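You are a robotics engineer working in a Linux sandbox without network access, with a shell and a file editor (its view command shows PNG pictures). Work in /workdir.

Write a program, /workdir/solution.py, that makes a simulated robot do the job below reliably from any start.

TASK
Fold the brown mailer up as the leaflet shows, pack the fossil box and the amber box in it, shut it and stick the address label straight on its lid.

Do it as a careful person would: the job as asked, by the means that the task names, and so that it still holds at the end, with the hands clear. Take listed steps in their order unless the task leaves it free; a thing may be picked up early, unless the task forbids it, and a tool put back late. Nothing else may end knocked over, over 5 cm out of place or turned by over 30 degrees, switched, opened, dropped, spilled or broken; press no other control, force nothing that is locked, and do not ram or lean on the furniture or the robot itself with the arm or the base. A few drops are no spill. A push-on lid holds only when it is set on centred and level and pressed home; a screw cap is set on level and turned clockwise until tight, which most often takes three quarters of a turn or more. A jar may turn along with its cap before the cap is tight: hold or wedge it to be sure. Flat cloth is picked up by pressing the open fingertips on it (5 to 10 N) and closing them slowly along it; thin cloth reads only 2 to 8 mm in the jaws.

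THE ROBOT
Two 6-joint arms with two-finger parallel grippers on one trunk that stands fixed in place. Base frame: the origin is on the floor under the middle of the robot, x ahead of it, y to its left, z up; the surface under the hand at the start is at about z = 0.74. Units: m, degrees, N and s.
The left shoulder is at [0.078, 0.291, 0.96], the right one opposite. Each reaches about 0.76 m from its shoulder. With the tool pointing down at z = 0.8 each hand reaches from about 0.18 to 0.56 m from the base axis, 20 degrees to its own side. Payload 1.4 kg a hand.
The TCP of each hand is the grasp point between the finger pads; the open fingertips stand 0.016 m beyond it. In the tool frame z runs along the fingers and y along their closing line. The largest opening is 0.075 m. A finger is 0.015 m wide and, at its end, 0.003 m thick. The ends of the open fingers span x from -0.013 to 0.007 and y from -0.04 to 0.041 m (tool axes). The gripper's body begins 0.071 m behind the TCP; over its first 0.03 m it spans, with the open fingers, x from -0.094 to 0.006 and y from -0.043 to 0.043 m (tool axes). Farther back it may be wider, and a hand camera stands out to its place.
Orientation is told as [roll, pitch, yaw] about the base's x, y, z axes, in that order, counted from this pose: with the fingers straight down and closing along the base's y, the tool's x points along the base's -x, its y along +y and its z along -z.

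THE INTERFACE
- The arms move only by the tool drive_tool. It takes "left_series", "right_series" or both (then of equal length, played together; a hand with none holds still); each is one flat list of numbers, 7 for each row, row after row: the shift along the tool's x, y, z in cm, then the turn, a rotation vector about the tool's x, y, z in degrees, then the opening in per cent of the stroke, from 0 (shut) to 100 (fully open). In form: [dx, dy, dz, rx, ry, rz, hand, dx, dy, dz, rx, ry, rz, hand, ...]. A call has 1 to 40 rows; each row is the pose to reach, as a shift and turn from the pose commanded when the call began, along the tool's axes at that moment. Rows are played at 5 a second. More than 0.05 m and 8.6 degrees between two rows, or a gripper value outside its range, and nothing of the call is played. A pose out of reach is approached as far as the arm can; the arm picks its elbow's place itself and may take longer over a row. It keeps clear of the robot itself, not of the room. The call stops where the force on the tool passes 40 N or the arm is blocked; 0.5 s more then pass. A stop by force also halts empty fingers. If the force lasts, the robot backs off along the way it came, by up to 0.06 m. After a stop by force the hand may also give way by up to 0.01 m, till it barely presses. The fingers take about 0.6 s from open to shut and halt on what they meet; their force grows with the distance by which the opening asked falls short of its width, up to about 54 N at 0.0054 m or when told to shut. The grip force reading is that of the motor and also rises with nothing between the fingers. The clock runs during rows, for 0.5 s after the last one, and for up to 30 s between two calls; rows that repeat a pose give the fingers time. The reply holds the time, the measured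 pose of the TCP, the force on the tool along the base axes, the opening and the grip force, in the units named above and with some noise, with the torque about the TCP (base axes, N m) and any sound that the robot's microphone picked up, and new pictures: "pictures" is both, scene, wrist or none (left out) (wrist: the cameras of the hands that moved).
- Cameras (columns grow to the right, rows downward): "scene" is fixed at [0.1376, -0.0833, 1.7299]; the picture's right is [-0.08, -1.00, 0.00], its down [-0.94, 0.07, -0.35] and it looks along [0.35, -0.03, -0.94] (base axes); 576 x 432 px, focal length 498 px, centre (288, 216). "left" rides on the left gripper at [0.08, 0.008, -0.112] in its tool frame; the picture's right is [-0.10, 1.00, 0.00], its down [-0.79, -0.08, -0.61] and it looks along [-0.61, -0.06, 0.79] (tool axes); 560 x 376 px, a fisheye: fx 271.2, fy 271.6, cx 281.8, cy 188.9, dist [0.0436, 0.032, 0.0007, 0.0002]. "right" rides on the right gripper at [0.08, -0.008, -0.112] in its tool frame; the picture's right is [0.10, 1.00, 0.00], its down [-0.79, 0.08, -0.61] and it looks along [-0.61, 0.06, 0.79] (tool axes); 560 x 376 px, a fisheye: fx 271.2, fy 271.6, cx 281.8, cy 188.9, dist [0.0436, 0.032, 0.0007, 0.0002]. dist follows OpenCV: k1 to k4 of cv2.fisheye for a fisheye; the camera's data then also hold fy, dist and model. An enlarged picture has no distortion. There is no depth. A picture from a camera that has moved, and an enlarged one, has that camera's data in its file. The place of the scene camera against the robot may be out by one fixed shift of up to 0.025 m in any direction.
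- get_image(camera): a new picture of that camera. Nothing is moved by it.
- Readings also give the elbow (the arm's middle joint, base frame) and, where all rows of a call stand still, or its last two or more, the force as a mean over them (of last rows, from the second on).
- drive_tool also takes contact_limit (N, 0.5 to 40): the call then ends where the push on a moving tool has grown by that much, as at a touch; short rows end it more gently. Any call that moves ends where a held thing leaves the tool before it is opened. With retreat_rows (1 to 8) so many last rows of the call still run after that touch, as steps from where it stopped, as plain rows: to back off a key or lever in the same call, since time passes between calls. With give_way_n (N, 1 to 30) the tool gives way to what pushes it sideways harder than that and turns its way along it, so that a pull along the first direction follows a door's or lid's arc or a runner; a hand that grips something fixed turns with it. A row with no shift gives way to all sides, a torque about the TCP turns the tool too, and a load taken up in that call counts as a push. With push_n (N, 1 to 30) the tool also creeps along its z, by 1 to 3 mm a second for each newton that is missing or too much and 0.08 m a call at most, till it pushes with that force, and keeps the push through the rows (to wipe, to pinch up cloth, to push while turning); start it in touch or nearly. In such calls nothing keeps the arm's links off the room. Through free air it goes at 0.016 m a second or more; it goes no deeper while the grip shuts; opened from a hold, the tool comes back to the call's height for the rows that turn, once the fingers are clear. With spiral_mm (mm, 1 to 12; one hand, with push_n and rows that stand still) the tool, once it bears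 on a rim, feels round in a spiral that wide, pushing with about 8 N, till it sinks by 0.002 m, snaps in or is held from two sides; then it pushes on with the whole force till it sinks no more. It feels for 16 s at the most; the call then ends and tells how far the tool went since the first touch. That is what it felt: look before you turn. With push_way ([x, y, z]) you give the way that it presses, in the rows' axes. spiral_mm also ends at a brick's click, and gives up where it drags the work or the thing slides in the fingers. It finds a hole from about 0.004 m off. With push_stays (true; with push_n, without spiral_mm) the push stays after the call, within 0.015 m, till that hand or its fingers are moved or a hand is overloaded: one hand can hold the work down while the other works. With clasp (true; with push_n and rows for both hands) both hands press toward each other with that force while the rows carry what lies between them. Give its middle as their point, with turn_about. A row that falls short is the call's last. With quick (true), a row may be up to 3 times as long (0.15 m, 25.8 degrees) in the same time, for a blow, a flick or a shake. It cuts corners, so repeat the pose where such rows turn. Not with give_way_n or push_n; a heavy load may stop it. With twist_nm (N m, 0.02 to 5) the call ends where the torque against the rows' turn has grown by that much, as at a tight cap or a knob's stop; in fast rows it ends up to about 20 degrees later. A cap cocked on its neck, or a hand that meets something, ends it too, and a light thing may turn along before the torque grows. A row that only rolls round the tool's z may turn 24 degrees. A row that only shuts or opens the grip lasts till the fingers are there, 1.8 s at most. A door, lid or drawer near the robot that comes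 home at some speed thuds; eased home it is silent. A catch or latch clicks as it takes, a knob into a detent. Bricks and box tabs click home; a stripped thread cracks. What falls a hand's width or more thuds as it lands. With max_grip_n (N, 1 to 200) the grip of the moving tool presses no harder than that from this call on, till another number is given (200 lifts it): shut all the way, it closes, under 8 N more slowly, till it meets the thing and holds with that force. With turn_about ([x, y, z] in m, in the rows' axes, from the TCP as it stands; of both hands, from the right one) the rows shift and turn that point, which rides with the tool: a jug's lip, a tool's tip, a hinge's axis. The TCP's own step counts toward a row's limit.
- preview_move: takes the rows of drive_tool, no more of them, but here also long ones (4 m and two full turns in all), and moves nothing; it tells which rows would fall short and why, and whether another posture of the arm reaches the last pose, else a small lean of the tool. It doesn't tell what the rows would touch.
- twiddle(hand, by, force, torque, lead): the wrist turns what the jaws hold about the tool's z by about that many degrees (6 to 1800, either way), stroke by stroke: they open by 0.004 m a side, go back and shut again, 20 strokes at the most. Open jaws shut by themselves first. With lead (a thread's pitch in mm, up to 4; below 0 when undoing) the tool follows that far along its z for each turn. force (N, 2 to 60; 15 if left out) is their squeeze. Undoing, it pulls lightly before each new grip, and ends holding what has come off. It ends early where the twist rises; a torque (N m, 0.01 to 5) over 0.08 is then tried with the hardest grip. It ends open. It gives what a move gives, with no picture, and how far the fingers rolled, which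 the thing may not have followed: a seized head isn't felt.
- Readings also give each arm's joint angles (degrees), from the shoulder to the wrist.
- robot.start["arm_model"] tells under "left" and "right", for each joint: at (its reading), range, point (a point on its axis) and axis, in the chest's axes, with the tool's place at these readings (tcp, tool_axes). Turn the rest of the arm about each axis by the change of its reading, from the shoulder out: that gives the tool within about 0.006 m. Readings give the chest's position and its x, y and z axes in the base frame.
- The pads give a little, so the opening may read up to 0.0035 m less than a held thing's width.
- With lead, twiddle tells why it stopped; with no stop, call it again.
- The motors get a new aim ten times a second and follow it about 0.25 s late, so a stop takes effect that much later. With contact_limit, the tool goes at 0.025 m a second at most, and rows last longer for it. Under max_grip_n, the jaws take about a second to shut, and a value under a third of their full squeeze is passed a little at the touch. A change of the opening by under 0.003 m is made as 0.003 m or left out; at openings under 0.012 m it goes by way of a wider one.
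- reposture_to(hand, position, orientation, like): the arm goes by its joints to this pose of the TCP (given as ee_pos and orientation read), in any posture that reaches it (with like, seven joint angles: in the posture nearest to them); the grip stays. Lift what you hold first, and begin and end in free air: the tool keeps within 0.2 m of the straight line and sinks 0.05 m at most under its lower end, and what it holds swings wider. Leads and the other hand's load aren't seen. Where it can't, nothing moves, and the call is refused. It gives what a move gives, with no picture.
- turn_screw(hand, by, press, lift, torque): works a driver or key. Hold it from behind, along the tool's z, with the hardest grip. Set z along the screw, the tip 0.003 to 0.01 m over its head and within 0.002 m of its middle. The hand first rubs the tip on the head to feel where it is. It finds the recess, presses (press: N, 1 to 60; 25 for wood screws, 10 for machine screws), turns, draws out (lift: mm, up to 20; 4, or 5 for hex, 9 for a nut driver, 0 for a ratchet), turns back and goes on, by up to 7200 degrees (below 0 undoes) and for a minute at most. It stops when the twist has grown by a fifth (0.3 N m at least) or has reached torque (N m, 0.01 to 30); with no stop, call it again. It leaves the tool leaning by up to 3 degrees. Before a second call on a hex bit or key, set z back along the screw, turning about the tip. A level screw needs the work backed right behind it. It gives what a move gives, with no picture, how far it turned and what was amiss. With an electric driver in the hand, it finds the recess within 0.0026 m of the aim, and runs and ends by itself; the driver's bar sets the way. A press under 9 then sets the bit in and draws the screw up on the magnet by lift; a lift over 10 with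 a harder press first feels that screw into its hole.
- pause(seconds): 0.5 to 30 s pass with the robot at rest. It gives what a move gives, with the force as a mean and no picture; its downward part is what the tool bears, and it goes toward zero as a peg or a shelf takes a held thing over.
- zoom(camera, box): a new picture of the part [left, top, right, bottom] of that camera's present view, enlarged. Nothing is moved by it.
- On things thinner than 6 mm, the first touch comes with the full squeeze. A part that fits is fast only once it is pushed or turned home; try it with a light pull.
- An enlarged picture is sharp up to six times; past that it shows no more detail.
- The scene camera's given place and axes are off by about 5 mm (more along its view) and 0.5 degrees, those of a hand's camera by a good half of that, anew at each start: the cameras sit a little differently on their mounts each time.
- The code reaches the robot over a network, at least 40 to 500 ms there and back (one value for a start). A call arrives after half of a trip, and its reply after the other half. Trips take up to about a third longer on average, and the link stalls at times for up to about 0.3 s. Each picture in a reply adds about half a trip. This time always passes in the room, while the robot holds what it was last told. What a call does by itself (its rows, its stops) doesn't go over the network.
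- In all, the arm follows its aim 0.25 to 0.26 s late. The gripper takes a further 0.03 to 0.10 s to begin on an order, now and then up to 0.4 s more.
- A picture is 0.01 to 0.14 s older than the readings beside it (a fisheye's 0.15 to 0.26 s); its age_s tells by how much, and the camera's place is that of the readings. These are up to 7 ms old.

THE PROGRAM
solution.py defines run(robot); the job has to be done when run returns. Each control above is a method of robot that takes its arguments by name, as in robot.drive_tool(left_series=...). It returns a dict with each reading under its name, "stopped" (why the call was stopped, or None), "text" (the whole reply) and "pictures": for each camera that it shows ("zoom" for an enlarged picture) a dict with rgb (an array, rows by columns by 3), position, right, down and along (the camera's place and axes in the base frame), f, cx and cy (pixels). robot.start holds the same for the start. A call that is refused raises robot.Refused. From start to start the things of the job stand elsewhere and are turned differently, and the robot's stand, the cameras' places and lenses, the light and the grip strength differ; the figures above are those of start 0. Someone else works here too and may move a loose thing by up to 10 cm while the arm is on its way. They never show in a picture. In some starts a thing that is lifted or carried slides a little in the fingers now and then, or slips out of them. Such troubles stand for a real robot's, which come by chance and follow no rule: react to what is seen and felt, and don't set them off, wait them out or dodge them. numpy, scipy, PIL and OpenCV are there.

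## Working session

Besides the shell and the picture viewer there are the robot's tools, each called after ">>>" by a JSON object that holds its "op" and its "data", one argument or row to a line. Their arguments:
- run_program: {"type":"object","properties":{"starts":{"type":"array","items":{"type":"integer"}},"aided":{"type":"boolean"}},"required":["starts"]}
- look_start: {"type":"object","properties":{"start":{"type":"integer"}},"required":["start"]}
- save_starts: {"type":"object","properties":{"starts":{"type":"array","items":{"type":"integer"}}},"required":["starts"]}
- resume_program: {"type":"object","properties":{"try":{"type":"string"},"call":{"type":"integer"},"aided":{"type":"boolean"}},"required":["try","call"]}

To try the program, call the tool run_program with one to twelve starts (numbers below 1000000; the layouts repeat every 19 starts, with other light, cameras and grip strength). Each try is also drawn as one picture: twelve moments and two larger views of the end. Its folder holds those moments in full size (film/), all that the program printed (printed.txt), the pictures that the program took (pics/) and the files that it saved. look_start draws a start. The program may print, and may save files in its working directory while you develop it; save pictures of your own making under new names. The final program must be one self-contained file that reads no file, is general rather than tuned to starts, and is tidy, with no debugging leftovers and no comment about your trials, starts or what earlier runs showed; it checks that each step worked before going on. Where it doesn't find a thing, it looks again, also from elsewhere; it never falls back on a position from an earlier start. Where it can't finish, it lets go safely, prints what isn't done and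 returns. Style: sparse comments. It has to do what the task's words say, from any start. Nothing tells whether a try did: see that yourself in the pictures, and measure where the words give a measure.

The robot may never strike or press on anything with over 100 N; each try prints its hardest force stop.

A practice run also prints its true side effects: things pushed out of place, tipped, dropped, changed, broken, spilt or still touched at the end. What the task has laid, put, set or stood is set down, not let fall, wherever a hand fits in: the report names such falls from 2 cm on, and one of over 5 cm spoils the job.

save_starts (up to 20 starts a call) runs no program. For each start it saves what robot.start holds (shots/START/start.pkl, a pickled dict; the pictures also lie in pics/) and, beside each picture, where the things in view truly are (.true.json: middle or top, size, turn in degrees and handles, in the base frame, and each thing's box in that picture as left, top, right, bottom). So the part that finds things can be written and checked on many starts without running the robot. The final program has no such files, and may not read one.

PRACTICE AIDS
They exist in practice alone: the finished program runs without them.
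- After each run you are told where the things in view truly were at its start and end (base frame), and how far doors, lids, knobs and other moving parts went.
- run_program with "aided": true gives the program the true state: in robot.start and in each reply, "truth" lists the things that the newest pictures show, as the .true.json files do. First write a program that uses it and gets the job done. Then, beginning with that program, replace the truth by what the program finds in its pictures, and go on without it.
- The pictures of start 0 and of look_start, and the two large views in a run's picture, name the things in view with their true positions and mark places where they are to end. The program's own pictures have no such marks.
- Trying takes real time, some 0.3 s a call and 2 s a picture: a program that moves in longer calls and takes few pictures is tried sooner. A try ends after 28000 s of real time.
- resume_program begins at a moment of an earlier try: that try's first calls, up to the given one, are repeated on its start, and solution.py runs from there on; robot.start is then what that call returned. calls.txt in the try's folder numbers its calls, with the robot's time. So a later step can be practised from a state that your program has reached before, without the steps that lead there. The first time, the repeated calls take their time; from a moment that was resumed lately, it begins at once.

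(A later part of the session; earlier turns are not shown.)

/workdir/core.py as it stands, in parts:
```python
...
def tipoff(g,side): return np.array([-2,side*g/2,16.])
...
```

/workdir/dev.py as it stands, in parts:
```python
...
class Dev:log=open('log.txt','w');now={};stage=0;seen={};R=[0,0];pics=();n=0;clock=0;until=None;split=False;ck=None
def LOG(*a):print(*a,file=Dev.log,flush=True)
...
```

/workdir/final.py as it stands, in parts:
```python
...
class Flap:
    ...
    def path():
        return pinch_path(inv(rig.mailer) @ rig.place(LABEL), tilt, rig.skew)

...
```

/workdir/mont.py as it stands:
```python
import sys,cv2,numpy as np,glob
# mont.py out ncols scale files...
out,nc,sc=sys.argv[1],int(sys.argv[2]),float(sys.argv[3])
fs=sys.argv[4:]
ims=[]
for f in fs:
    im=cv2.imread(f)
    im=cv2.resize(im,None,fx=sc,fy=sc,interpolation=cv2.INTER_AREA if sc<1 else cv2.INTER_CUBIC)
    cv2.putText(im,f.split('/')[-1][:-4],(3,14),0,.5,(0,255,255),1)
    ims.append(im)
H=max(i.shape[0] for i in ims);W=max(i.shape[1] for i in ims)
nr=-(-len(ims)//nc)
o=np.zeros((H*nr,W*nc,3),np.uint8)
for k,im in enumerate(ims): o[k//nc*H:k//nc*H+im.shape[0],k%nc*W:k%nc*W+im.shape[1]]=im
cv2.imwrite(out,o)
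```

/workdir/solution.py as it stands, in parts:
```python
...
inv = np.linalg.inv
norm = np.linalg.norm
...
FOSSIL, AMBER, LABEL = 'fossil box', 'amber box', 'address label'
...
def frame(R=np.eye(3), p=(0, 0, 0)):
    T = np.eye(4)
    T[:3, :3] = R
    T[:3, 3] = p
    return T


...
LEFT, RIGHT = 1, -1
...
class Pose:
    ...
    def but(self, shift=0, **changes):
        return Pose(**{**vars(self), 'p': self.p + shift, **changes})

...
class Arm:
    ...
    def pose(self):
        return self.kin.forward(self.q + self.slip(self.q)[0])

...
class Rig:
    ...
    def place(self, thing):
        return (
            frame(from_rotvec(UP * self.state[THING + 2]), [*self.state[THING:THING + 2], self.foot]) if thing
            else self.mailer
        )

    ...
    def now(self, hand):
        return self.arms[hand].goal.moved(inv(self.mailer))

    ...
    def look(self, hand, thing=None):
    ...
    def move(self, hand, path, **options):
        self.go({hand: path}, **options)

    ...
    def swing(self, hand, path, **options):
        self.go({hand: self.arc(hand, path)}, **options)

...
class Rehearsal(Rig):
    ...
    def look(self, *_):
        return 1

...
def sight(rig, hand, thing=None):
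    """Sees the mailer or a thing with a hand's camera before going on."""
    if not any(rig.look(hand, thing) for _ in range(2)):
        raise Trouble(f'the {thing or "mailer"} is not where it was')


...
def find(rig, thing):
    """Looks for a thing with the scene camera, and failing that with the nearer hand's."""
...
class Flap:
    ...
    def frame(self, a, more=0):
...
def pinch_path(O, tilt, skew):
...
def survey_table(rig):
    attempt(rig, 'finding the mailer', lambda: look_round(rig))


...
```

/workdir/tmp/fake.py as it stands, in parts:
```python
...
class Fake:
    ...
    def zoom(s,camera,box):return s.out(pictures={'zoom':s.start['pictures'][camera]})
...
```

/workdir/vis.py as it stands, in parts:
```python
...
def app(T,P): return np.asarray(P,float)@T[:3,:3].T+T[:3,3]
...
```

```bash
cd /workdir; sed -n 455,476p runs/112_start2028/calls.txt; cat runs/112_start2028/printed.txt; python3 mont.py tmp/a.png 3 1 runs/112_start2028/pics/{513_right,515_right,517_right,522_zoom,524_zoom,526_right}.png; python3 mont.py tmp/b.png 3 1 runs/112_start2061/pics/{523_right,525_right,527_right,531_zoom,532_right,534_right,537_left,545_zoom,547_zoom}.png
```

```text
455 1285.7 s drive_tool
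456 1292.3 s drive_tool
457 1292.4 s zoom
458 1293.1 s get_image
459 1293.8 s zoom
460 1294.3 s get_image
461 1295.2 s zoom
462 1301.2 s drive_tool
463 1301.3 s get_image
464 1303.8 s drive_tool
465 1303.8 s get_image
466 1305.1 s drive_tool
467 1305.2 s get_image
468 1308.3 s drive_tool
469 1309.1 s reposture_to
470 1309.9 s reposture_to
471 1316.1 s drive_tool
472 1316.2 s zoom
473 1317.0 s get_image
474 1318.4 s zoom
475 1322.5 s drive_tool
476 1322.6 s get_image
sticking the label on: stopped in row 13 (right hand): the force on the tool passed its limit at 40 N (the readings are from after the stop); the commanded pose is now the measured one
sticking the label on: the address label is not to be seen
sticking the label on: the address label is not to be seen
Gave up: sticking the label on.
Not done: sticking the label on
```

View /workdir/tmp/a.png

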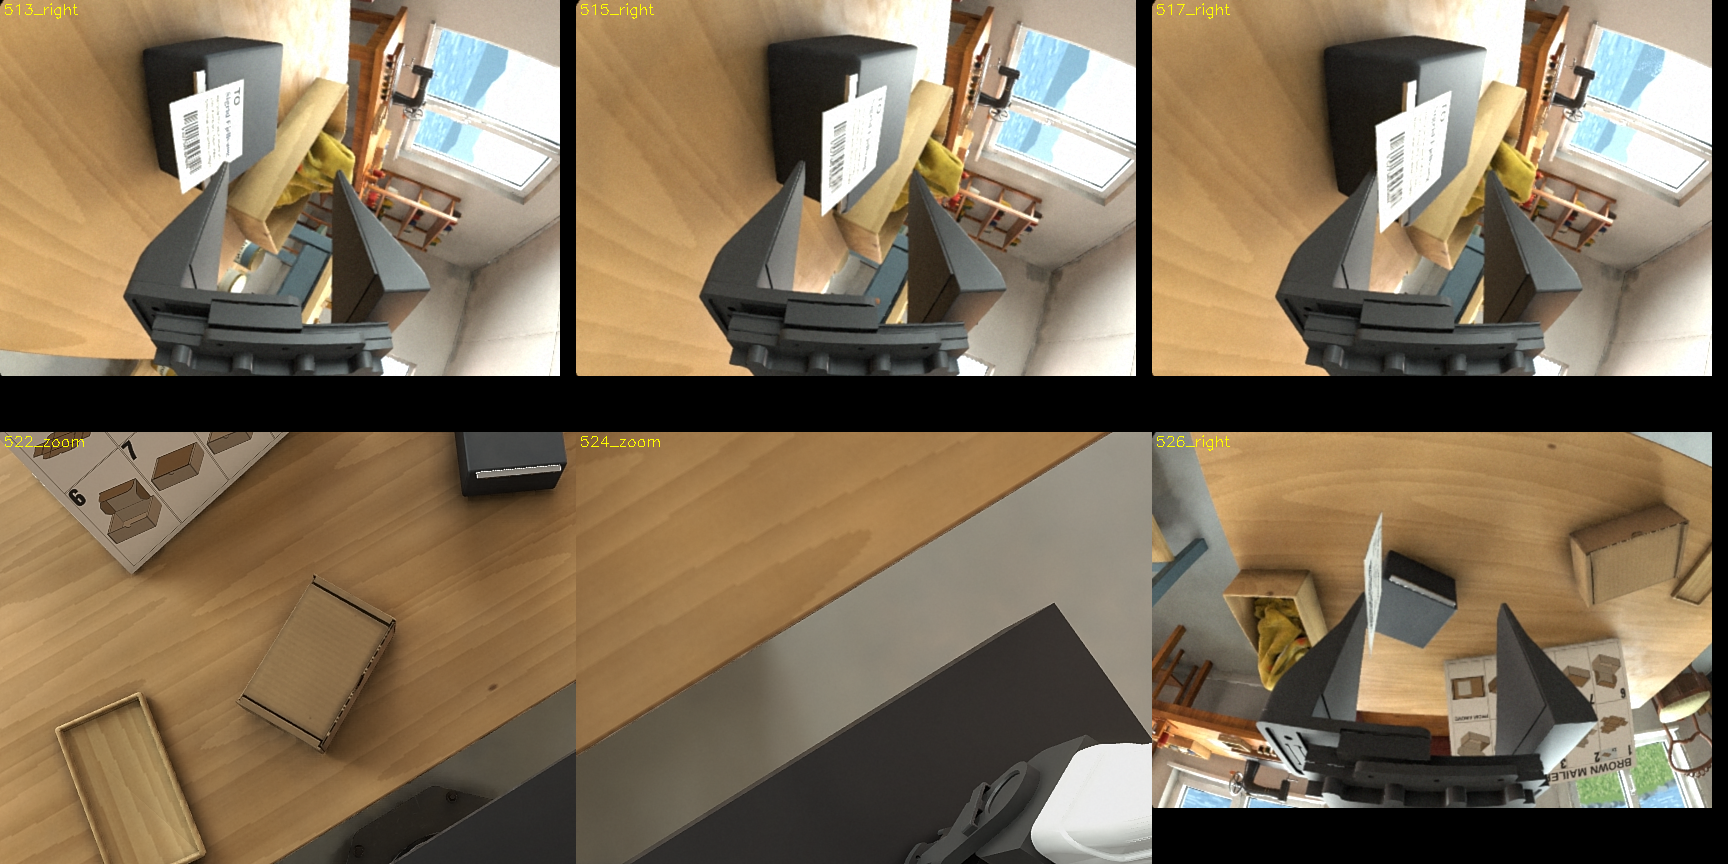

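View /workdir/tmp/b.png

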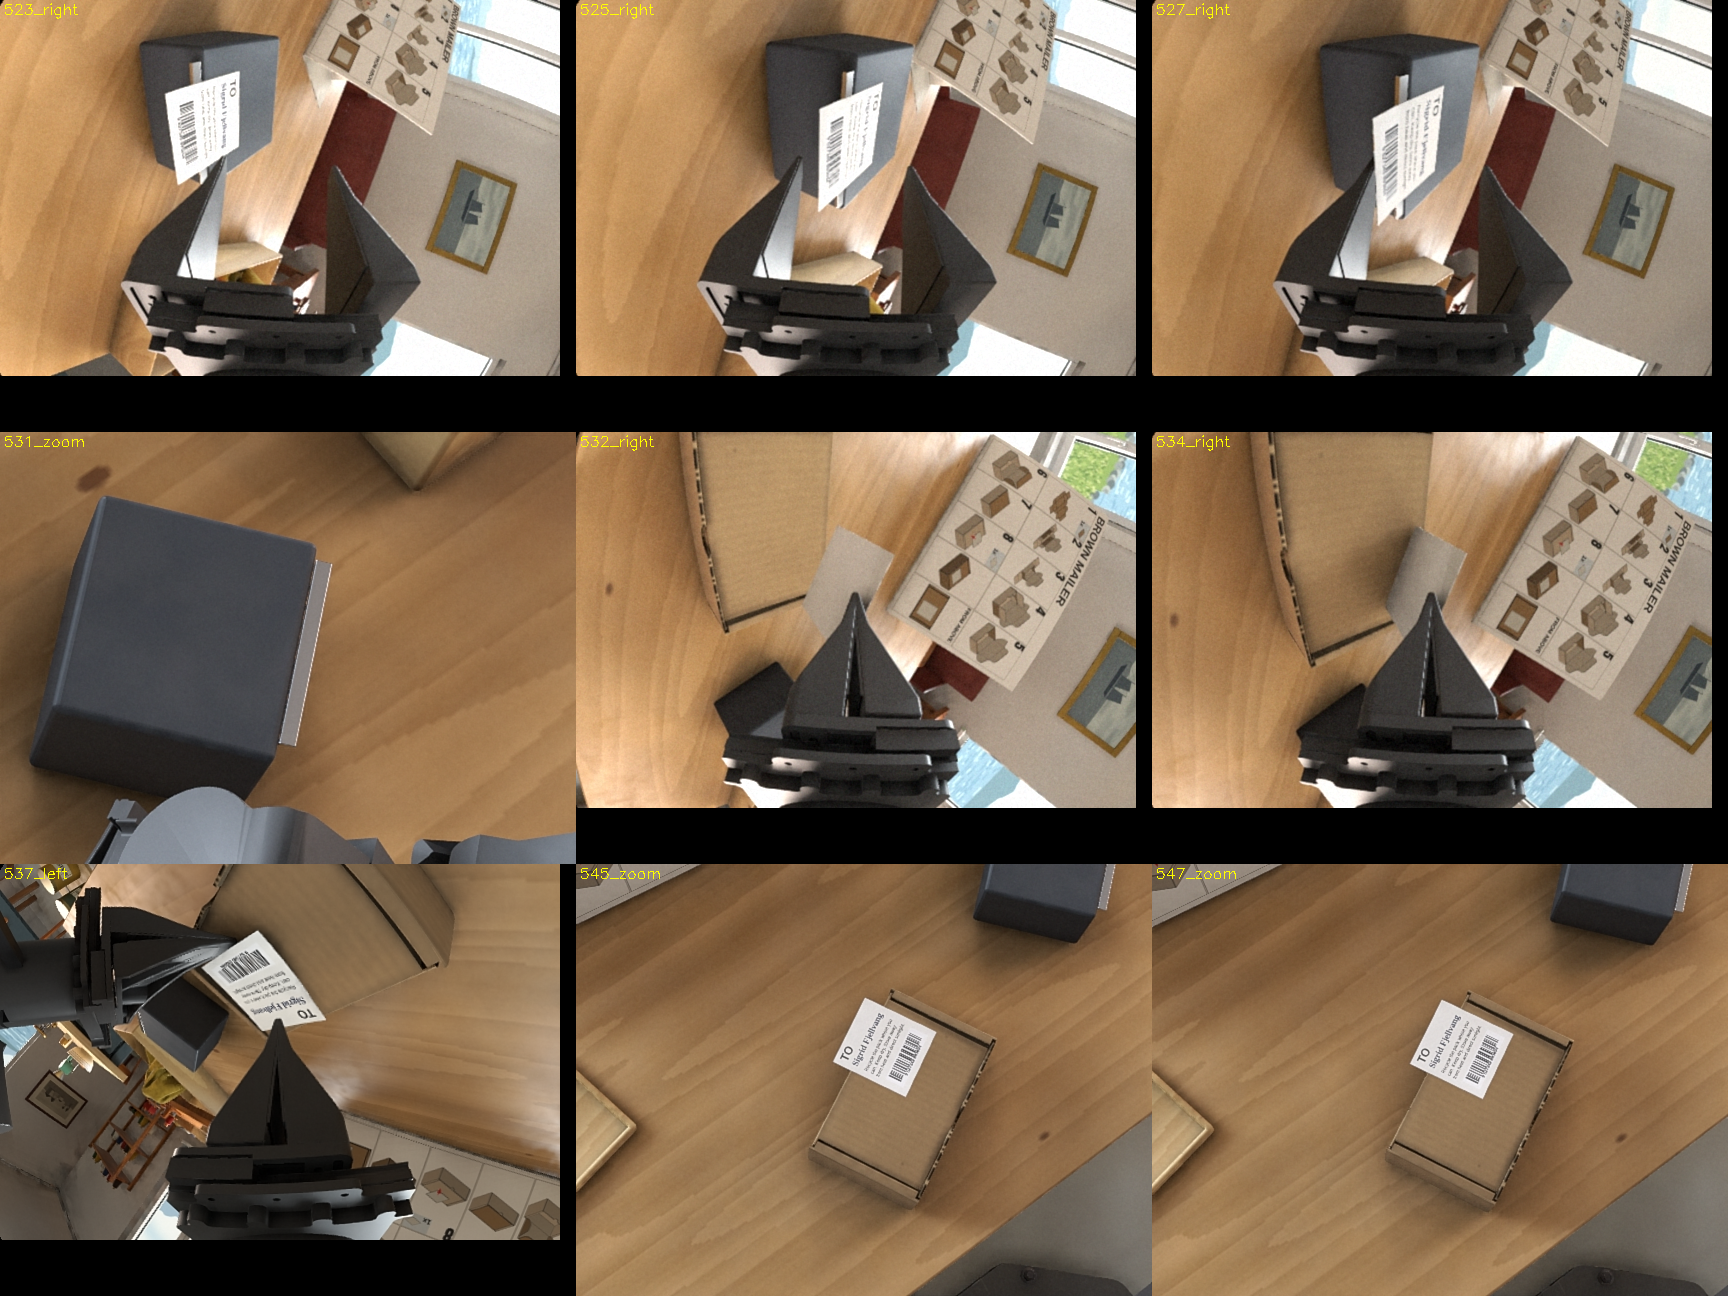

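```bash
cd /workdir; cat > tmp/labpics.py <<'E'
import sys,glob,os,re
def pics(d):
    fs=sorted(glob.glob(d+'/pics/*.png'));names=[os.path.basename(f) for f in fs]
    # find the pattern right(pinch) zoom right right left at the end
    idx=[i for i in range(1,len(fs)-2) if 'right' in names[i-1] and 'zoom' in names[i] and 'right' in names[i+1] and 'right' in names[i+2] and int(names[i][:3])-int(names[i-1][:3])==4]
    if not idx:return []
    i=idx[-1];return [fs[i-1],fs[i+1],fs[i+2],fs[i+3]]
if __name__=='__main__':
    for d in sys.argv[1:]:print(' '.join(pics('runs/'+d)))
E
python3 tmp/labpics.py 112_start2026 112_start2027 112_start2029 112_start2031 112_start2032 112_start2034 112_start2039 112_start2041 112_start2042 112_start2061; cat mont.py
```

```text
runs/112_start2026/pics/526_right.png runs/112_start2026/pics/531_right.png runs/112_start2026/pics/533_right.png runs/112_start2026/pics/536_left.png
runs/112_start2027/pics/578_right.png runs/112_start2027/pics/583_right.png runs/112_start2027/pics/585_right.png runs/112_start2027/pics/588_left.png
runs/112_start2029/pics/485_right.png runs/112_start2029/pics/490_right.png runs/112_start2029/pics/492_right.png runs/112_start2029/pics/495_left.png
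runs/112_start2031/pics/510_right.png runs/112_start2031/pics/515_right.png runs/112_start2031/pics/517_right.png runs/112_start2031/pics/520_left.png
runs/112_start2032/pics/490_right.png runs/112_start2032/pics/495_right.png runs/112_start2032/pics/497_right.png runs/112_start2032/pics/500_left.png
runs/112_start2034/pics/515_right.png runs/112_start2034/pics/520_right.png runs/112_start2034/pics/522_right.png runs/112_start2034/pics/525_left.png
runs/112_start2039/pics/501_right.png runs/112_start2039/pics/506_right.png runs/112_start2039/pics/508_right.png runs/112_start2039/pics/511_left.png
runs/112_start2041/pics/525_right.png runs/112_start2041/pics/530_right.png runs/112_start2041/pics/532_right.png runs/112_start2041/pics/535_left.png
runs/112_start2042/pics/546_right.png runs/112_start2042/pics/551_right.png runs/112_start2042/pics/553_right.png runs/112_start2042/pics/556_left.png
runs/112_start2061/pics/527_right.png runs/112_start2061/pics/532_right.png runs/112_start2061/pics/534_right.png runs/112_start2061/pics/537_left.png
import sys,cv2,numpy as np,glob
# mont.py out ncols scale files...
out,nc,sc=sys.argv[1],int(sys.argv[2]),float(sys.argv[3])
fs=sys.argv[4:]
ims=[]
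for f in fs:
    im=cv2.imread(f)
    im=cv2.resize(im,None,fx=sc,fy=sc,interpolation=cv2.INTER_AREA if sc<1 else cv2.INTER_CUBIC)
    cv2.putText(im,f.split('/')[-1][:-4],(3,14),0,.5,(0,255,255),1)
    ims.append(im)
H=max(i.shape[0] for i in ims);W=max(i.shape[1] for i in ims)
nr=-(-len(ims)//nc)
o=np.zeros((H*nr,W*nc,3),np.uint8)
for k,im in enumerate(ims): o[k//nc*H:k//nc*H+im.shape[0],k%nc*W:k%nc*W+im.shape[1]]=im
cv2.imwrite(out,o)
```

```bash
cd /workdir; cat > tmp/labm.py <<'E'
import sys,cv2,numpy as np,glob
sys.path.insert(0,'tmp');from labpics import pics
out=sys.argv[1];cols=[]
for d in sys.argv[2:]:
    p=pics('runs/'+d)
    if not p:continue
    ims=[cv2.imread(f)[40:240,170:370] for f in p[:2]];im=np.vstack(ims);cv2.putText(im,d[-4:],(3,14),0,.5,(0,255,255),1);cols.append(im)
n=8
while len(cols)%n:cols.append(cols[0]*0)
cv2.imwrite(out,np.vstack([np.hstack(cols[i:i+n]) for i in range(0,len(cols),n)]))
E
python3 tmp/labm.py tmp/a.png $(ls runs | grep -E '^(112|105)_'); ls runs | cut -c1-3 | uniq | tr '\n' ' '
```

```text
002 003 004 005 006 007 008 009 010 011 012 013 014 015 016 017 018 019 020 021 022 023 024 025 026 027 028 029 030 031 032 033 034 035 036 037 038 039 040 041 042 043 044 045 046 047 048 049 050 051 052 053 054 055 056 057 058 059 060 061 062 063 064 065 066 067 068 069 070 071 072 073 074 075 076 077 078 079 080 081 082 083 084 085 086 087 088 089 090 093 094 095 096 097 098 099 100 101 102 103 104 105 106 107 108 109 110 111 112 
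```

View /workdir/tmp/a.png

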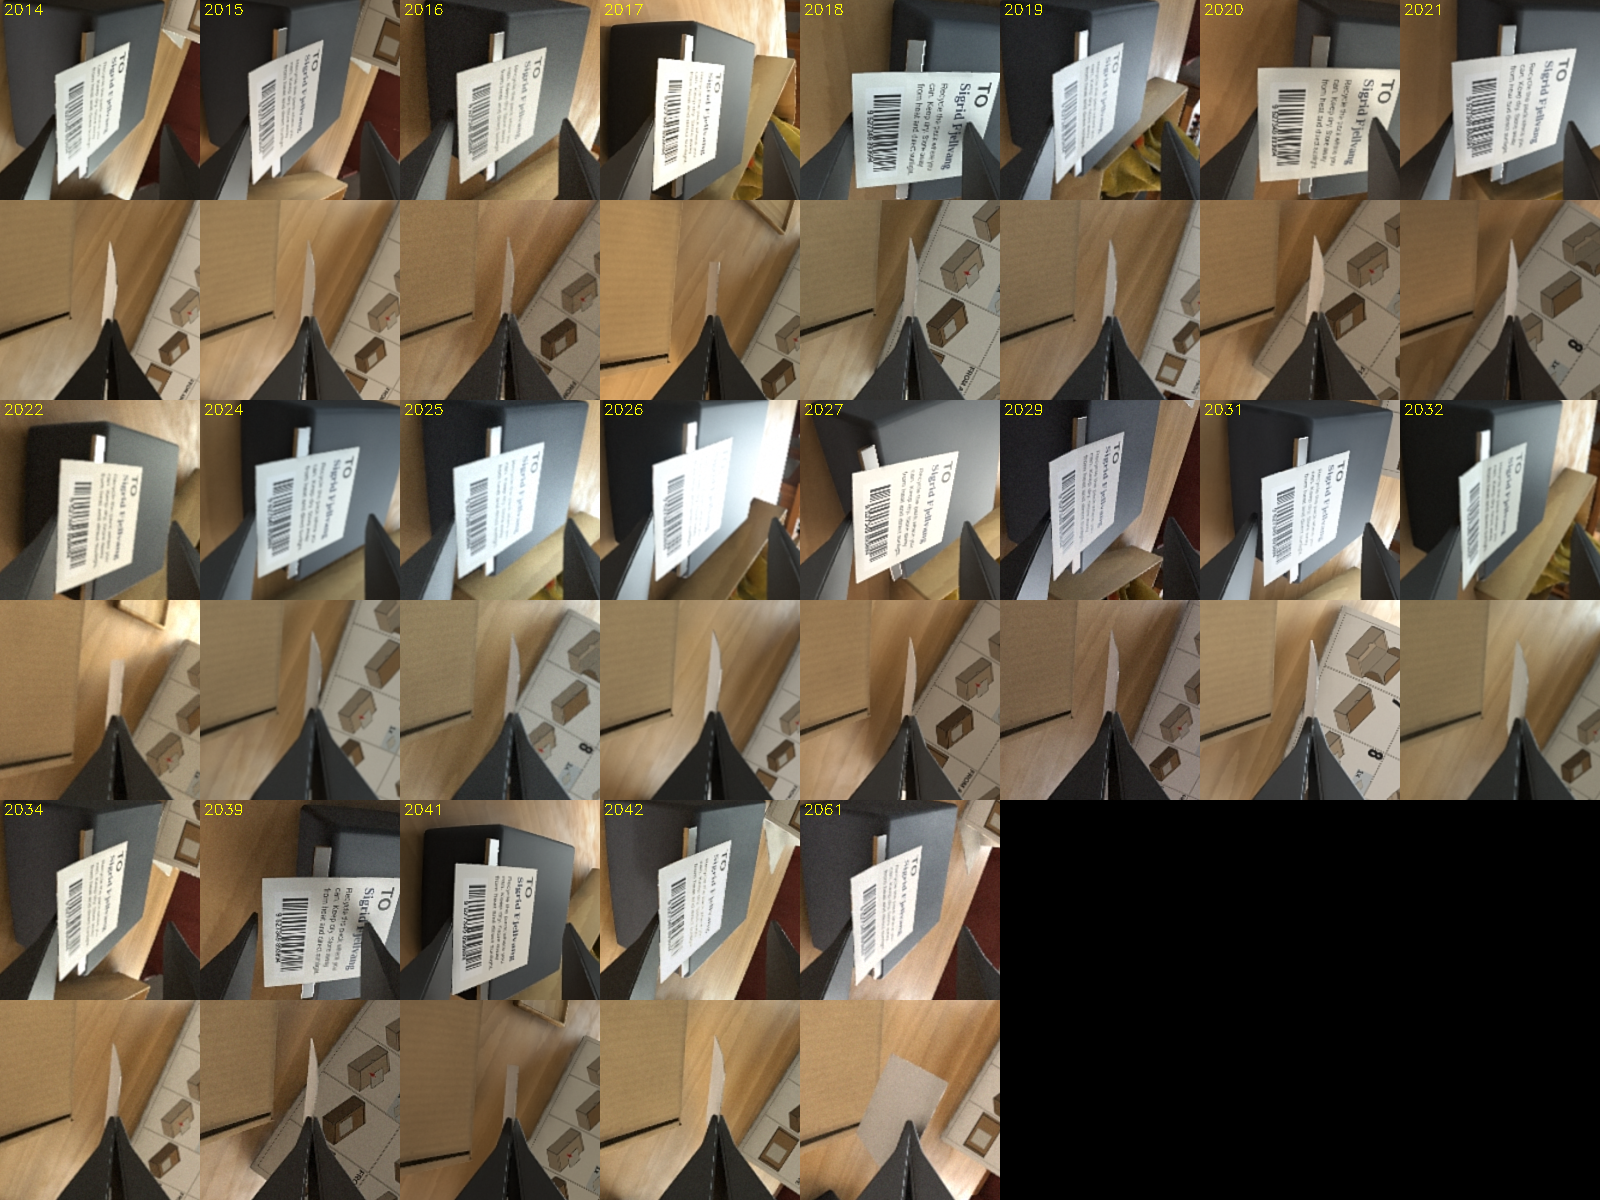

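```bash
cd /workdir; python3 - <<'E'
import cv2,numpy as np
d='runs/112_start2061/pics/'
a=cv2.imread(d+'532_right.png')[70:240,200:370];b=cv2.imread(d+'534_right.png')[70:240,200:370];c=cv2.imread(d+'537_left.png')[30:200,150:340]
e=cv2.imread('runs/112_start2042/pics/556_left.png')[30:200,150:340]
o=np.hstack([cv2.resize(i,None,fx=2.6,fy=2.6,interpolation=cv2.INTER_CUBIC) for i in(a,b,c,e)]);cv2.imwrite('tmp/a.png',o)
E
ls runs/112_start2061 runs/112_start2061/film; sed -n 470,500p runs/112_start2061/calls.txt; cat runs/112_start2061/printed.txt; cat tmp/x105.py; cat mk.py
```

```text
runs/112_start2061:
calls.txt
film
film.png
pics
printed.txt
solution.py

runs/112_start2061/film:
00_0s.png
01_33s.png
02_80s.png
03_142s.png
04_232s.png
05_349s.png
06_622s.png
07_839s.png
08_1010s.png
09_1250s.png
10_1393s.png
11_1495s.png
470 1402.2 s get_image
471 1405.1 s drive_tool
472 1405.3 s get_image
473 1406.8 s drive_tool
474 1407.1 s get_image
475 1411.1 s drive_tool
476 1414.5 s drive_tool
477 1418.6 s drive_tool
478 1418.8 s zoom
479 1419.3 s get_image
480 1422.1 s drive_tool
481 1422.3 s get_image
482 1427.4 s drive_tool
483 1434.6 s drive_tool
484 1434.8 s get_image
485 1436.8 s drive_tool
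486 1438.2 s drive_tool
487 1439.9 s drive_tool
488 1441.7 s drive_tool
489 1445.6 s drive_tool
490 1453.2 s drive_tool
491 1460.6 s drive_tool
492 1460.8 s zoom
493 1461.8 s get_image
494 1462.9 s zoom
495 1463.9 s get_image
496 1470.8 s drive_tool
497 1471.3 s get_image
498 1473.7 s drive_tool
499 1475.6 s drive_tool
500 1477.4 s drive_tool
The mailer is folded, packed, shut and labelled.
def wake(b,robot):
    """rebuild the arm state from a reading in another try"""
    for h,a in b.A.items():
        a.read(robot.start);a.goal=P([0,0,0],DOWN,min(a.w,75),-1 if h==RIGHT else 0);a.here();a.cmd=a.Tr
    b.holding={};b.carrying=set();b.skew=0;b.expect_thing(502-6,-253+4,rad(40),815)
def show(b,tag):
    r=b.r.get_image(camera='right');t={x['name']:x for x in r['truth']} if isinstance(r.get('truth'),list) else Dev.now
    LOG(tag,[(k,v['centre'],v.get('yaw')) for k,v in Dev.now.items() if 'label' in k])
def probe(b,tilt=30,d=(0,0,0)):
    wake(b,b.r);a=b.A[RIGHT];LOG(b.r.start['text'])
    b.look(RIGHT,LABEL);b.look(RIGHT,LABEL);O=b.place(LABEL)
    LOG('tip in label frame',app(inv(O),app(a.pose()[0],tipoff(a.w,-1))),'wanted',BAR+25*slope(0)-BITE*slope(tilt),'rot',np.degrees(rv(label_grip(O,tilt,0)([0,0,0]).R.T@a.pose()[0][:3,:3])))
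    return O
def pinch(b,tilt=30,d=(0,0,0),looks=0):
    O=probe(b,tilt);a=b.A[RIGHT];a.here();a.goal=a.goal.but(g=60)
    path=pinch_path(inv(b.M)@O@frame(p=d),tilt,0)
    q1,q2=(a.K.ik(w.moved(b.M).T())[0] for w in path[1:3]);a.dir=np.clip((q2-q1)/rad(.1),-1,1);a.here();a.cmd=a.aim(a.goal)[0]
    tip=lambda:app(inv(O),app(a.pose()[0],tipoff(a.w,-1)))
    LOG('rows',[row_count(v,w,4) for v,w in zip([b.now(RIGHT)]+path[3:-4],path[3:-4])])
    try:b.move(RIGHT,path[3:-4],step=4,hold=3,max_grip_n=200,pictures='wrist')
    finally:LOG('w',a.w,'tip',tip(),'wanted',BAR+11*slope(tilt));show(b,'pinched')
    b.move(RIGHT,path[-4:],step=10,pictures='wrist');show(b,'peeled')
def late(n):
    global numbers
    old=numbers
    def new(start,rows):
        out=np.reshape(old(start,rows),(-1,7))
        if np.ptp(out[:,6])>50:out[:,6]=np.r_[[out[0,6]]*n,out[:-n,6]]
        return out.ravel().tolist()
    numbers=new
# mk.py [-p regex] [-s] [-x extra.py] [-n stopcall] 'code' | 'RUN:call:code' ...
import sys,base64,pickle,re
a=sys.argv[1:];pics=[];split=0;extra='';stop=9999;jobs=[]
while a:
    x=a.pop(0)
    if x=='-p':pics.append(a.pop(0))
    elif x=='-s':split=1
    elif x=='-n':stop=int(a.pop(0))
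    elif x=='-x':extra=open(a.pop(0)).read()
    elif re.match(r'\d+_\w+:\d+:',x):
        d,n,code=x.split(':',2);d=d.replace('_','_start') if re.fullmatch(r'\d+_\d+',d) else d;raw=open(f'runs/{d}/at_{n}.pkl','rb').read()
        jobs.append((pickle.loads(raw)['at'][0],base64.b64encode(raw).decode(),code));print(d,n)
    else:jobs.append((0,None,x))
open('solution.py','w').write(''.join(open(f).read() for f in('vis.py','core.py','job.py','dev.py'))+extra+f'\nDev.pics={pics};Dev.split={split};Dev.stop={stop};Dev.jobs={jobs}\n')
compile(open('solution.py').read(),'s','exec')
```

View /workdir/tmp/a.png

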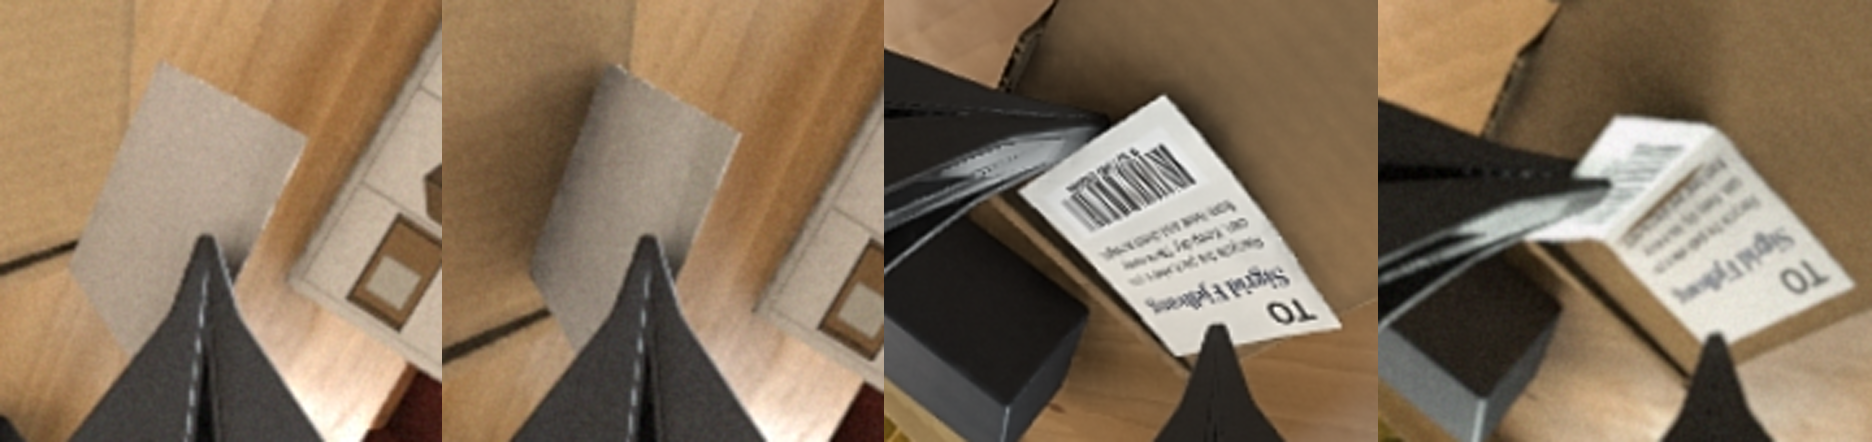

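```bash
cd /workdir; cat dev.py; cat lg.sh; sed -n 1,135p job.py
```

```text
# development harness (not part of the final program)
import pickle,base64,traceback,sys,time
np.set_printoptions(precision=1,suppress=True,linewidth=200)
TRUE_NAMES={'front wall':'front','back wall':'back','lid':'lid','tuck flap':'tuck',**{f'{a} {b}':c+a[0].upper() for a in('left','right') for b,c in(('front ear','earF'),('back ear','earB'),('lid wing','wing'),('outer wall','outer'),('wall top','top'),('inner wall','inner'))}}
class Dev:log=open('log.txt','w');now={};stage=0;seen={};R=[0,0];pics=();n=0;clock=0;until=None;split=False;ck=None
def LOG(*a):print(*a,file=Dev.log,flush=True)
class Counted:
    def __init__(s,r): s.r_=r;s.start=r.start;s.Refused=r.Refused
    def __getattr__(s,k):
        def f(**a):
            if Dev.n>=Dev.stop:Dev.stop=9999;raise KeyError('stop')
            try:out=getattr(s.r_,k)(**a)
            except s.Refused as e:LOG('   REFUSED',str(e)[:200]);raise
            Dev.n+=1;Dev.clock=out.get('clock',Dev.clock);t=out.get('truth')
            if t and out.get('pictures'):
                Dev.now={x['name']:x for x in(t['things'] if isinstance(t,dict) else t)}
                for name,x in Dev.now.items():
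                    if 'centre' in x and 'mailer' not in name and Dev.stage<(9 if name==LABEL else 6):
                        c=np.array(x['centre'])*1000;old=Dev.seen.setdefault(name,c)
                        if norm(c-old)>3:LOG('*',Dev.n,'MOVED',name,(c-old).round());Dev.seen[name]=c
            if 'left_force' in out:Dev.R=[round(norm(out[k+'_force'])) for k in('left','right')]
            ex=[l for l in out['text'].split('\n') if k=='drive_tool' and not l.startswith(('left_','right_','clock','chest','left joints','right joints','truth','stops so far'))]
            if ex:LOG('   TEXT',str(ex)[:230])
            return out
        return f
def truths():return {TRUE_NAMES[k[13:]]:x['now'] for k,x in Dev.now.items() if k[13:] in TRUE_NAMES and 'now' in x}
def caller():
    f=sys._getframe(2);o=[]
    while f and len(o)<2:
        n=f.f_code.co_name
        if n not in('go','move','swing','go','<lambda>','sight','look','survey','attempt','_attempt','<dictcomp>'):o.append(n)
        f=f.f_back
    return '<'.join(o)
def angles(b,all=True):
    t=truths();return ' '.join(f"{k}={a:.0f}"+(f'({t[k]:.0f})' if k in t else '') for k,a in b.ang.items() if max(abs(a),abs(t.get(k,0)))>3 and(k not in b.fixed or abs(a-t.get(k,a))>3))
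_ci=Cam.__init__
def _init(s,c):_ci(s,c);s.raw=c
Cam.__init__=_init
_go,_fit,_fm,_ft,_attempt,_best=Rig.go,Rig.fit,fit_mailer,fit_thing,attempt,best_place
def go(s,paths,**k):
    who=caller();pic=any(re.search(p,who) for p in Dev.pics) and not who.startswith('aside')
    if pic and Dev.split and len(paths)==1 and len(listed(*paths.values()))>3 and not sys._getframe(1).f_code.co_name=='swing':
        for w in listed(*paths.values()):go(s,{h:w for h in paths},**k)
        return
    _go(s,paths,**k,**({'pictures':'both'} if pic else{}))
    for h in paths if not who.startswith('aside') else():
        w=s.now(h);LOG('  ',Dev.n,who,HAND[h][0],w.p.round(),'err',s.tip(h)-w.p,'F',s.force(h),'w',round(s.A[h].w,1),*(['R',*Dev.R] if max(Dev.R)>26 else[]),*([f'{k}={v:.0f}' for k,v in truths().items() if abs(v)>3 and k not in s.fixed] if pic else[]))
def dumped(f):
    def g(cam,C0,y0,S,*name):
        out=f(cam,C0,y0,S,*name);Dev.hits=out[2:];pickle.dump((cam.raw,C0,y0,S,out[0],name[0] if name else truths()),open(f'fit_{Dev.n:03d}.pkl','wb'));return out
    return g
def fit(s,cam,C,J,loose,thing,*a):
    h=LEFT if J[:,9:39].any() else RIGHT if J[:,39:69].any() else 0;old=s.tip(h) if h else 0;share=_fit(s,cam,C,J,loose,thing,*a);m=Dev.now.get(thing or 'brown mailer');k=THING if thing else 0
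    est=np.r_[s.x[k:k+2],np.degrees(s.x[k+2])];err=m and est-[*np.array(m['centre'][:2])*1000,m['yaw']+90]
    LOG(' L',Dev.n,HAND.get(h,'scene'),'FAILED'*(not share),'%d/%.2f'%Dev.hits,thing or '',est.round(),'err',err if m else '-',*(['tip',s.tip(h)-old] if h else[]),'' if thing else angles(s));return share
def attempt(b,what,step,done=lambda:True,tries=3):
    def loud():
        save(b)
        try:step()
        except Trouble as t:LOG('* TROUBLE',Dev.n,what,':',t,[f.name for f in traceback.extract_tb(t.__traceback__)][1:-1]);raise
    def said():
        ok=done();LOG('*',Dev.n,what,'ok' if ok else 'NOT OK',np.r_[b.x[:2],np.degrees(b.x[2])].round(),angles(b));return ok
    return _attempt(b,what,loud,said,tries)
def best_place(b,steps,later=()):
    t=time.time();w,p=_best(b,steps,later);LOG(' plan',getattr(steps[0],'func',steps[0]).__name__,getattr(steps[0],'keywords',''),b.x[:3]*[1,1,57.3],round(w),(p*[1,1,57.3]).round(),comfort(b,steps,np.array([b.x[:3],p])),round(time.time()-t,1));return w,p
Rig.go,Rig.fit,fit_mailer,fit_thing=go,fit,dumped(_fm),dumped(_ft)
def save(b):
    d={n:v for n,v in vars(b).items() if n not in('r','A','eye')};d['put_back']=b.put_back and vars(b.put_back);d['parked']={h:vars(w) for h,w in b.parked.items()};d['A']={h:{n:vars(v) if n in('goal','K') else v for n,v in vars(a).items()} for h,a in b.A.items()}
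    d['eye']={n:v for n,v in vars(b.eye).items() if n not in('rgb','feat','raw')};d['at']=Dev.clock,Dev.n;pickle.dump(d,open(f'at_{Dev.n}.pkl','wb'))
def rest(b,first=0,until=None):
    for k in range(first,until or len(STAGES)):Dev.stage=k;save(b);LOG('* STAGE',k,'call',Dev.n,'t',Dev.clock,STAGES[k][0]);STAGES[k][1](b)
    save(b)
def restore(robot,d):
    mk=lambda c,v:(lambda o:(vars(o).update(v),o)[1])(c.__new__(c));b=mk(Rig,{'carrying':set(),**d});b.put_back=d.get('put_back') and mk(P,d['put_back']);b.parked={h:mk(P,w) for h,w in d['parked'].items()};b.r=robot;b.eye=mk(Cam,d['eye']);b.eye.rgb=np.zeros((432,576,3));b.A={h:mk(Arm,v) for h,v in d['A'].items()}
    for h,k in ARM.items():a=b.A[h];a.K=mk(Kin,a.K);a.goal=mk(P,a.goal);a.x=b.x[k:k+30]
    return b
def run(robot):
    robot=Counted(robot)
    try:
        clock,ck,code=min(Dev.jobs,key=lambda j:abs(j[0]-robot.start['clock']))
        if ck:b=restore(robot,pickle.loads(base64.b64decode(ck)));Dev.clock,Dev.n=b.at
        else:b=Rig(robot)
        exec(code,{**globals(),'b':b});save(b);LOG('* ALL DONE',Dev.n,Dev.clock)
    except Exception as e:LOG('* END',Dev.n,repr(e)[:200],[(f.name,f.lineno) for f in traceback.extract_tb(e.__traceback__)][-4:])
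    robot.get_image(camera='scene');LOG('* truth',' '.join(f'{k}={v:.0f}' for k,v in truths().items() if abs(v)>3))
# lg.sh RUN FROM TO
awk -v a=$2 -v b=$3 '{n=($1=="L"||$1=="*")?$2:$1} n+0==n{k=n} k>=a&&k<=b' runs/$1/log.txt | cut -c1-${4:-170} | sed 's/  */ /g;s/\. / /g;s/\.\]/]/g'
'# Looking and recovering'
class Unfinished(Exception):
    """A part of the job could not be done."""
def table(*rows):
    """A function that interpolates the other columns by the first."""
    T=np.array(rows,float);return lambda a:[np.interp(a,T[:,0],c) for c in T.T[1:]]
def sight(b,h,thing=None):
    """Sees the mailer or a thing with a hand's camera before going on."""
    if not any(b.look(h,thing) for _ in range(2)):raise Trouble(f'the {thing or "mailer"} is not where it was')
def find_mailer(b):
    """Looks for the mailer where it was, then all around, and keeps what fits the picture better."""
    b.doubt(5);share=b.survey()
    if share>.5:return share
    kept=b.x.copy(),b.P.copy();_,x,y,yaw=spot_mailer(b.picture('scene'),b.scene(),b.ang,b.x[:2]);b.assume(0,[x,y,rad(yaw)],[7,7,.07]);afresh=b.survey()
    if afresh<share+.05:b.x[:],b.P=kept
    return max(share,afresh)
def look_out(b,h,x,y,pitch):
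    """Takes a hand high over the table; returns its camera's picture and pose."""
    b.swing(h,W(h,(x,y,990),(0,pitch,0),75).moved(inv(b.M)));return b.picture(HAND[h]),b.A[h].camera()[0]
def search_mailer(b):
    """Looks for the mailer with the cameras of the free hands."""
    for h in[h for h in HAND if h not in b.carrying]:
        with suppress(Trouble):
            _,x,y,yaw=spot_mailer(*look_out(b,h,300,150,3),b.ang,b.x[:2]);kept=b.x.copy(),b.P.copy();b.assume(0,[x,y,rad(yaw)],[15,15,.08]);found=b.look(h)>.4
            if not found:b.x[:],b.P=kept
            b.aside(h)
            if found:return True
    return False
def find(b,thing):
    """Looks for a thing with the scene camera, and failing that with the nearer hand's."""
    h=RIGHT if thing==LABEL else LEFT;b.aside();allowed=(abs(GRID-(460,h*215))<(260,325)).all(-1)&(norm(GRID-b.x[:2],axis=-1)>120*(thing==LABEL))
    def spotted(cam,C):
        score,x,y,yaw=spot_thing(cam,C,thing,allowed);b.expect_thing(x,y,rad(yaw),FOOT[thing]);return score>(.42 if thing==AMBER else .3)
    def from_above(view):
        with suppress(Trouble):return spotted(*look_out(b,h,*view)) and b.look(h,thing)>enough
    views=(340,300,8),(450,300,15),(b.x[0]+10,h*b.x[1],8);enough=.6 if thing==LABEL else .4
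    found=(spotted(b.picture('scene'),b.scene()) and b.survey(thing)>enough) or any(map(from_above,views))
    b.aside()
    if not found:raise Trouble(f'the {thing} is not to be seen')
    b.places[thing]=b.place(thing)
def withdraw(b,h):
    w=b.now(h).slack()
    if h==LEFT and b.A[h].w<38:b.carrying.discard(h)
    if h not in b.carrying:w=w.but(g=np.clip(b.A[h].w+22*(w.g<25),25,75))
    if norm(w.p)<300 or w.p[2]<90:
        with suppress(Trouble):b.move(h,[b.now(h).slack(),w],hold=4);b.move(h,w.but(UP*30-40*w.R[:,2]),step=12)
    with suppress(Trouble):b.aside(h)
def recover(b):
    """Takes the hands that hold nothing away and finds the mailer again."""
    for h in HAND:
        if h not in b.holding:withdraw(b,h)
    b.doubt(4)
    if b.holding and(b.survey() or any(b.look(h) for h in b.holding)):return
    free_hands(b);b.aside()
    if not find_mailer(b):search_mailer(b)
def attempt(b,what,step,done=lambda:True,tries=3):
    """Does a step until its check holds."""
    for _ in range(tries):
        try:
            step()
            if done():return
        except Trouble as trouble:print(f'{what}: {trouble}');recover(b)
    raise Unfinished(what)
def look_round(b):
    """Finds the mailer, calibrates both arms on it, and notes what stands around it."""
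    b.aside();cam=b.picture('scene');_,x,y,yaw=spot_mailer(cam,b.scene(),b.ang,WORKSPACE);b.assume(0,[x,y,rad(yaw)],[25,25,.1])
    if not(b.survey() or search_mailer(b)):raise Trouble('the mailer is not to be seen')
    stand=inv(b.M)@frames([np.clip(b.x[:3],(340,-70,rad(-10)),(400,70,rad(10)))])[0]
    for k,(p,o) in enumerate((((0,140,110),(-40,5,0)),((60,150,70),(-10,15,-20)))):
        views={h:W(h,p,o,75).moved(stand) for h in HAND};b.go({h:w if k else b.arc(h,w) for h,w in views.items()},free=.5)
        for h in HAND:
            if not k:b.check_mount(h)
            sight(b,h)
    for thing in SIZE:find(b,thing)
    one,two,label=(b.places[thing][:2,3] for thing in SIZE);C=b.scene();_,*foot,yaw=spot_board(cam,C);b.edge=spot_edge(cam,C)
    tray,feeder,board=frames([(*(one+two)/2,np.arctan2(*(one-two)[::-1])),(*label,b.x[THING+2]),(*foot,rad(yaw))])
    b.obstacles=[block(tray,(-105,105),(-55,55),(-50,22)),block(feeder,(-14,105),(-60,60),(-50,75)),block(feeder,(-38,0),(-50,50),(70,78)),block(board@frame(Ry(15)),(0,200),(-210,210),(-50,330))]
'# Moving the mailer'
def slide(b,goal,press=6):
    """Drags the mailer by a fingertip of each hand."""
    shifts=inv(b.M)@route(b,goal)
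    spots=[((X,120),(yaw,pitch,roll)) for X in(-20,0,25) for yaw,pitch,roll in((-90,12,0),(-90,20,-12),(-60,25,0),(-45,40,0))]
    level=LID*('lid' in b.fixed)
    if level:spots=[((0,60),(0,pitch,-30)) for pitch in(0,25)]
    elif b.ang['back']<5:spots+=[((85,60),(-90,25,-12))]
    elif b.ang['back']>40:spots=[spot for spot in spots if spot[0][0]<0 and not spot[1][2]]
    worth=lambda h,p,o:ease(b,h,[W(h,[*p,level+z],o).moved(shift) for z in(0,60) for shift in shifts[::3]],b.obstacles)
    grips={h:max(spots,key=lambda spot:worth(h,*spot)) for h in HAND};at=lambda h,z,F=0:W(h,[*grips[h][0],level+z],grips[h][1],F=(0,0,-F))
    b.go({h:b.arc(h,[at(h,110).but([-20,h*50,0]),at(h,50)]) for h in HAND})
    for h in HAND:sight(b,h)
    b.go({h:at(h,14) for h in HAND},free=1);b.go({h:at(h,2,press) for h in HAND},step=4);drag=.55*press
    for _ in range(6):
        local={h:b.tip(h) for h in HAND};paths={};legs=max(int(300/max(b.distance(goal),49)),2);shifts=inv(b.M)@route(b,goal)[:legs+1]
        for h in HAND:
            way=[at(h,2,press).but(p=[*local[h][:2],level+2]).moved(shift) for shift in shifts];speed=np.gradient([w.p for w in way],axis=0)
            paths[h]=[w.but(F=w.F+drag*v/max(norm(v),2)) for w,v in zip(way,speed)]
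        b.go(paths,step=12);drag=min(drag+.6*(legs==6),.8*press);one,two=(app(b.M,b.tip(h)) for h in HAND);heading=lambda v:np.arctan2(*-v[:2]*[1,-1])
        b.x[2]=heading(one-two)-heading(local[LEFT]-local[RIGHT]);b.x[:2]=((one+two)/2-Rv(UP*b.x[2])@(local[LEFT]+local[RIGHT])/2)[:2];b.doubt(7)
        seen=[b.look(h) for h in HAND]
        slipped=max(norm((b.tip(h)-at(h,2).p)*[1,1.3,0]) for h in HAND)
        if not all(seen) or b.distance(goal)<7 or slipped>28:break
    here={h:at(h,2).but(p=b.tip(h)) for h in HAND};b.go({h:[w.but(F=-UP*3),w.but(UP*15)] for h,w in here.items()});b.aside();b.doubt(3);find_mailer(b)
def carry(b,h,goal):
    """Drags the mailer by its pinched front wall."""
    w=b.now(h);light=w.but(F=-UP*2);b.move(h,light);way=route(b,goal);b.x[:3]=goal
    b.move(h,[light.moved(inv(b.M)@M) for M in way[1:]],step=12);b.move(h,w,hold=3);b.doubt(7);b.survey();b.look(h);b.move(h,w.but(p=[*b.tip(h)[:2],w.p[2]]))
def comfort_here(b,steps): return comfort(b,steps,b.x[None,:3])[0]
def settle(b,steps,later=(),enough=20):
    """Brings the mailer to where the hands can do these steps."""
    for _ in range(4):
        if comfort_here(b,steps)>enough and(not later or comfort_here(b,later)>5):return
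        standing='front' in b.fixed and 'lid' not in b.fixed
        if standing and not b.holding:take_front(b,max(HAND,key=lambda h:comfort_here(b,do(take_front,h))))
        goal=best_place(b,steps,later)[1];later=();enough=min(enough,14)
        if b.distance(goal)<10:return
        if standing:carry(b,*b.holding,goal)
        else:slide(b,goal)
def make_room(b,steps,later=()): attempt(b,'moving the mailer',lambda:settle(b,steps,later))
def work(b,what,step,h,done=lambda:True,tries=3): attempt(b,what,lambda:(settle(b,do(step,h),enough=3),step(b,h)),done,tries)
'# Folding the walls'
def press_down(b,h,where,p,o,F,g,pull=(0,0),aside=0):
    if b.holding.get(h)==where:return
    at=lambda z,F=(0,0,0):W(h,[*p[:2],p[2]+z],o,g,0,F)
    b.swing(h,[at(110).but([-50*aside,h*70*aside,0]),at(40)]);sight(b,h);b.move(h,at(17));b.move(h,at(2),step=6);b.bear(h,at(0,[*pull,-F]),where)
def lift_off(b,h,z):
    w=b.now(h).slack();b.move(h,[w.but(UP*4),w.but(UP*z)]);b.holding.pop(h,None)
class Flap:
    """A panel's free edge, lifted to bend a crease; the creases in give bend along elastically."""
    def __init__(s,b,h,panel,point,normal,hinge,M,yaw,give={},held='base'):
        vars(s).update(b=b,h=h,panel=next(iter(named(LEFT,**{panel:0}))),p=np.array([*point,CARD/2]),n=np.array([*normal,0.]),hinge=hinge,M=M,yaw=yaw,give=give,held=held)
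        s.way=-np.sign(s.n@Rz(yaw)[:,1]);s.g=30;s.off=np.zeros(3);s.flat=unit(s.n);s.before={k:b.angle(h,k) for k in give};s.note()
    def note(s): s.rest=max(s.b.angle(s.h,s.hinge),0);s.most=max(14,s.rest/.45+10)
    def measure(s,rest):
        s.b.expect(8,s.h,**{s.hinge:rest});s.b.look(s.h);s.b.survey();s.note()
    def load(s,a): return np.clip((a-s.rest)/(s.most-s.rest),0,1)
```

```bash
cd /workdir; cat > tmp/x113.py <<'E'
LAYOUTS=np.array([(432,-33),(402,4),(372,57),(395,-11),(250,80),(400,-51),(313,94),(242,-12),(336,-3),(462,128),(338,67),(329,-50),(475,-48),(353,64),(350,-80),(359,-15),(285,-122),(281,47),(463,-18)])
LYAW=np.array([-20,-35,-25,28,-24,-31,28,14,7,5,-20,19,-5,-35,9,9,-10,30,11])
def layout(b): return int(np.argmin(norm(LAYOUTS-b.x[:2],axis=1)+2*abs(LYAW-np.degrees(b.x[2]))))
def snap(b,tag):
    r=b.r.zoom(camera='right',box=[180,70,380,220]);a=b.A[RIGHT];O=b.place(LABEL);m=Dev.now.get(LABEL,{})
    LOG('snap',Dev.n,tag,'tip',app(inv(O),app(a.pose()[0],tipoff(a.w,-1))),'w',round(a.w,1),'label',m and app(inv(O),np.array(m['centre'])*1000),{k:v for k,v in m.items() if k in('yaw','tilt')},Dev.R[1])
def slow(b,offs,tilt=30):
    survey_table(b);d=offs[layout(b)];LOG('* layout',layout(b),'d',d);find(b,LABEL)
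    path=lambda:pinch_path(inv(b.M)@b.place(LABEL)@frame(p=d),tilt,0);b.swing(RIGHT,path()[0],free=1)
    for k in(1,2):sight(b,RIGHT,LABEL);b.move(RIGHT,path()[k],step=7,free=1)
    b.look(RIGHT,LABEL);snap(b,'start');p=path()
    for w in p[3:6]+[p[5].but(g=g) for g in(30,16,10,5,0)]:
        try:b.move(RIGHT,w,step=4,max_grip_n=200)
        except Trouble as t:LOG('* stop',t)
        snap(b,w.g)
    b.move(RIGHT,p[-4:],step=10);snap(b,'peeled')
E
python3 mk.py -x tmp/x113.py 'slow(b,{9:(0,0,0),14:(0,0,0),0:(-6,0,0),1:(6,0,0),2:(0,0,5),18:(0,0,-4)})'
```

```text
(no output)
```

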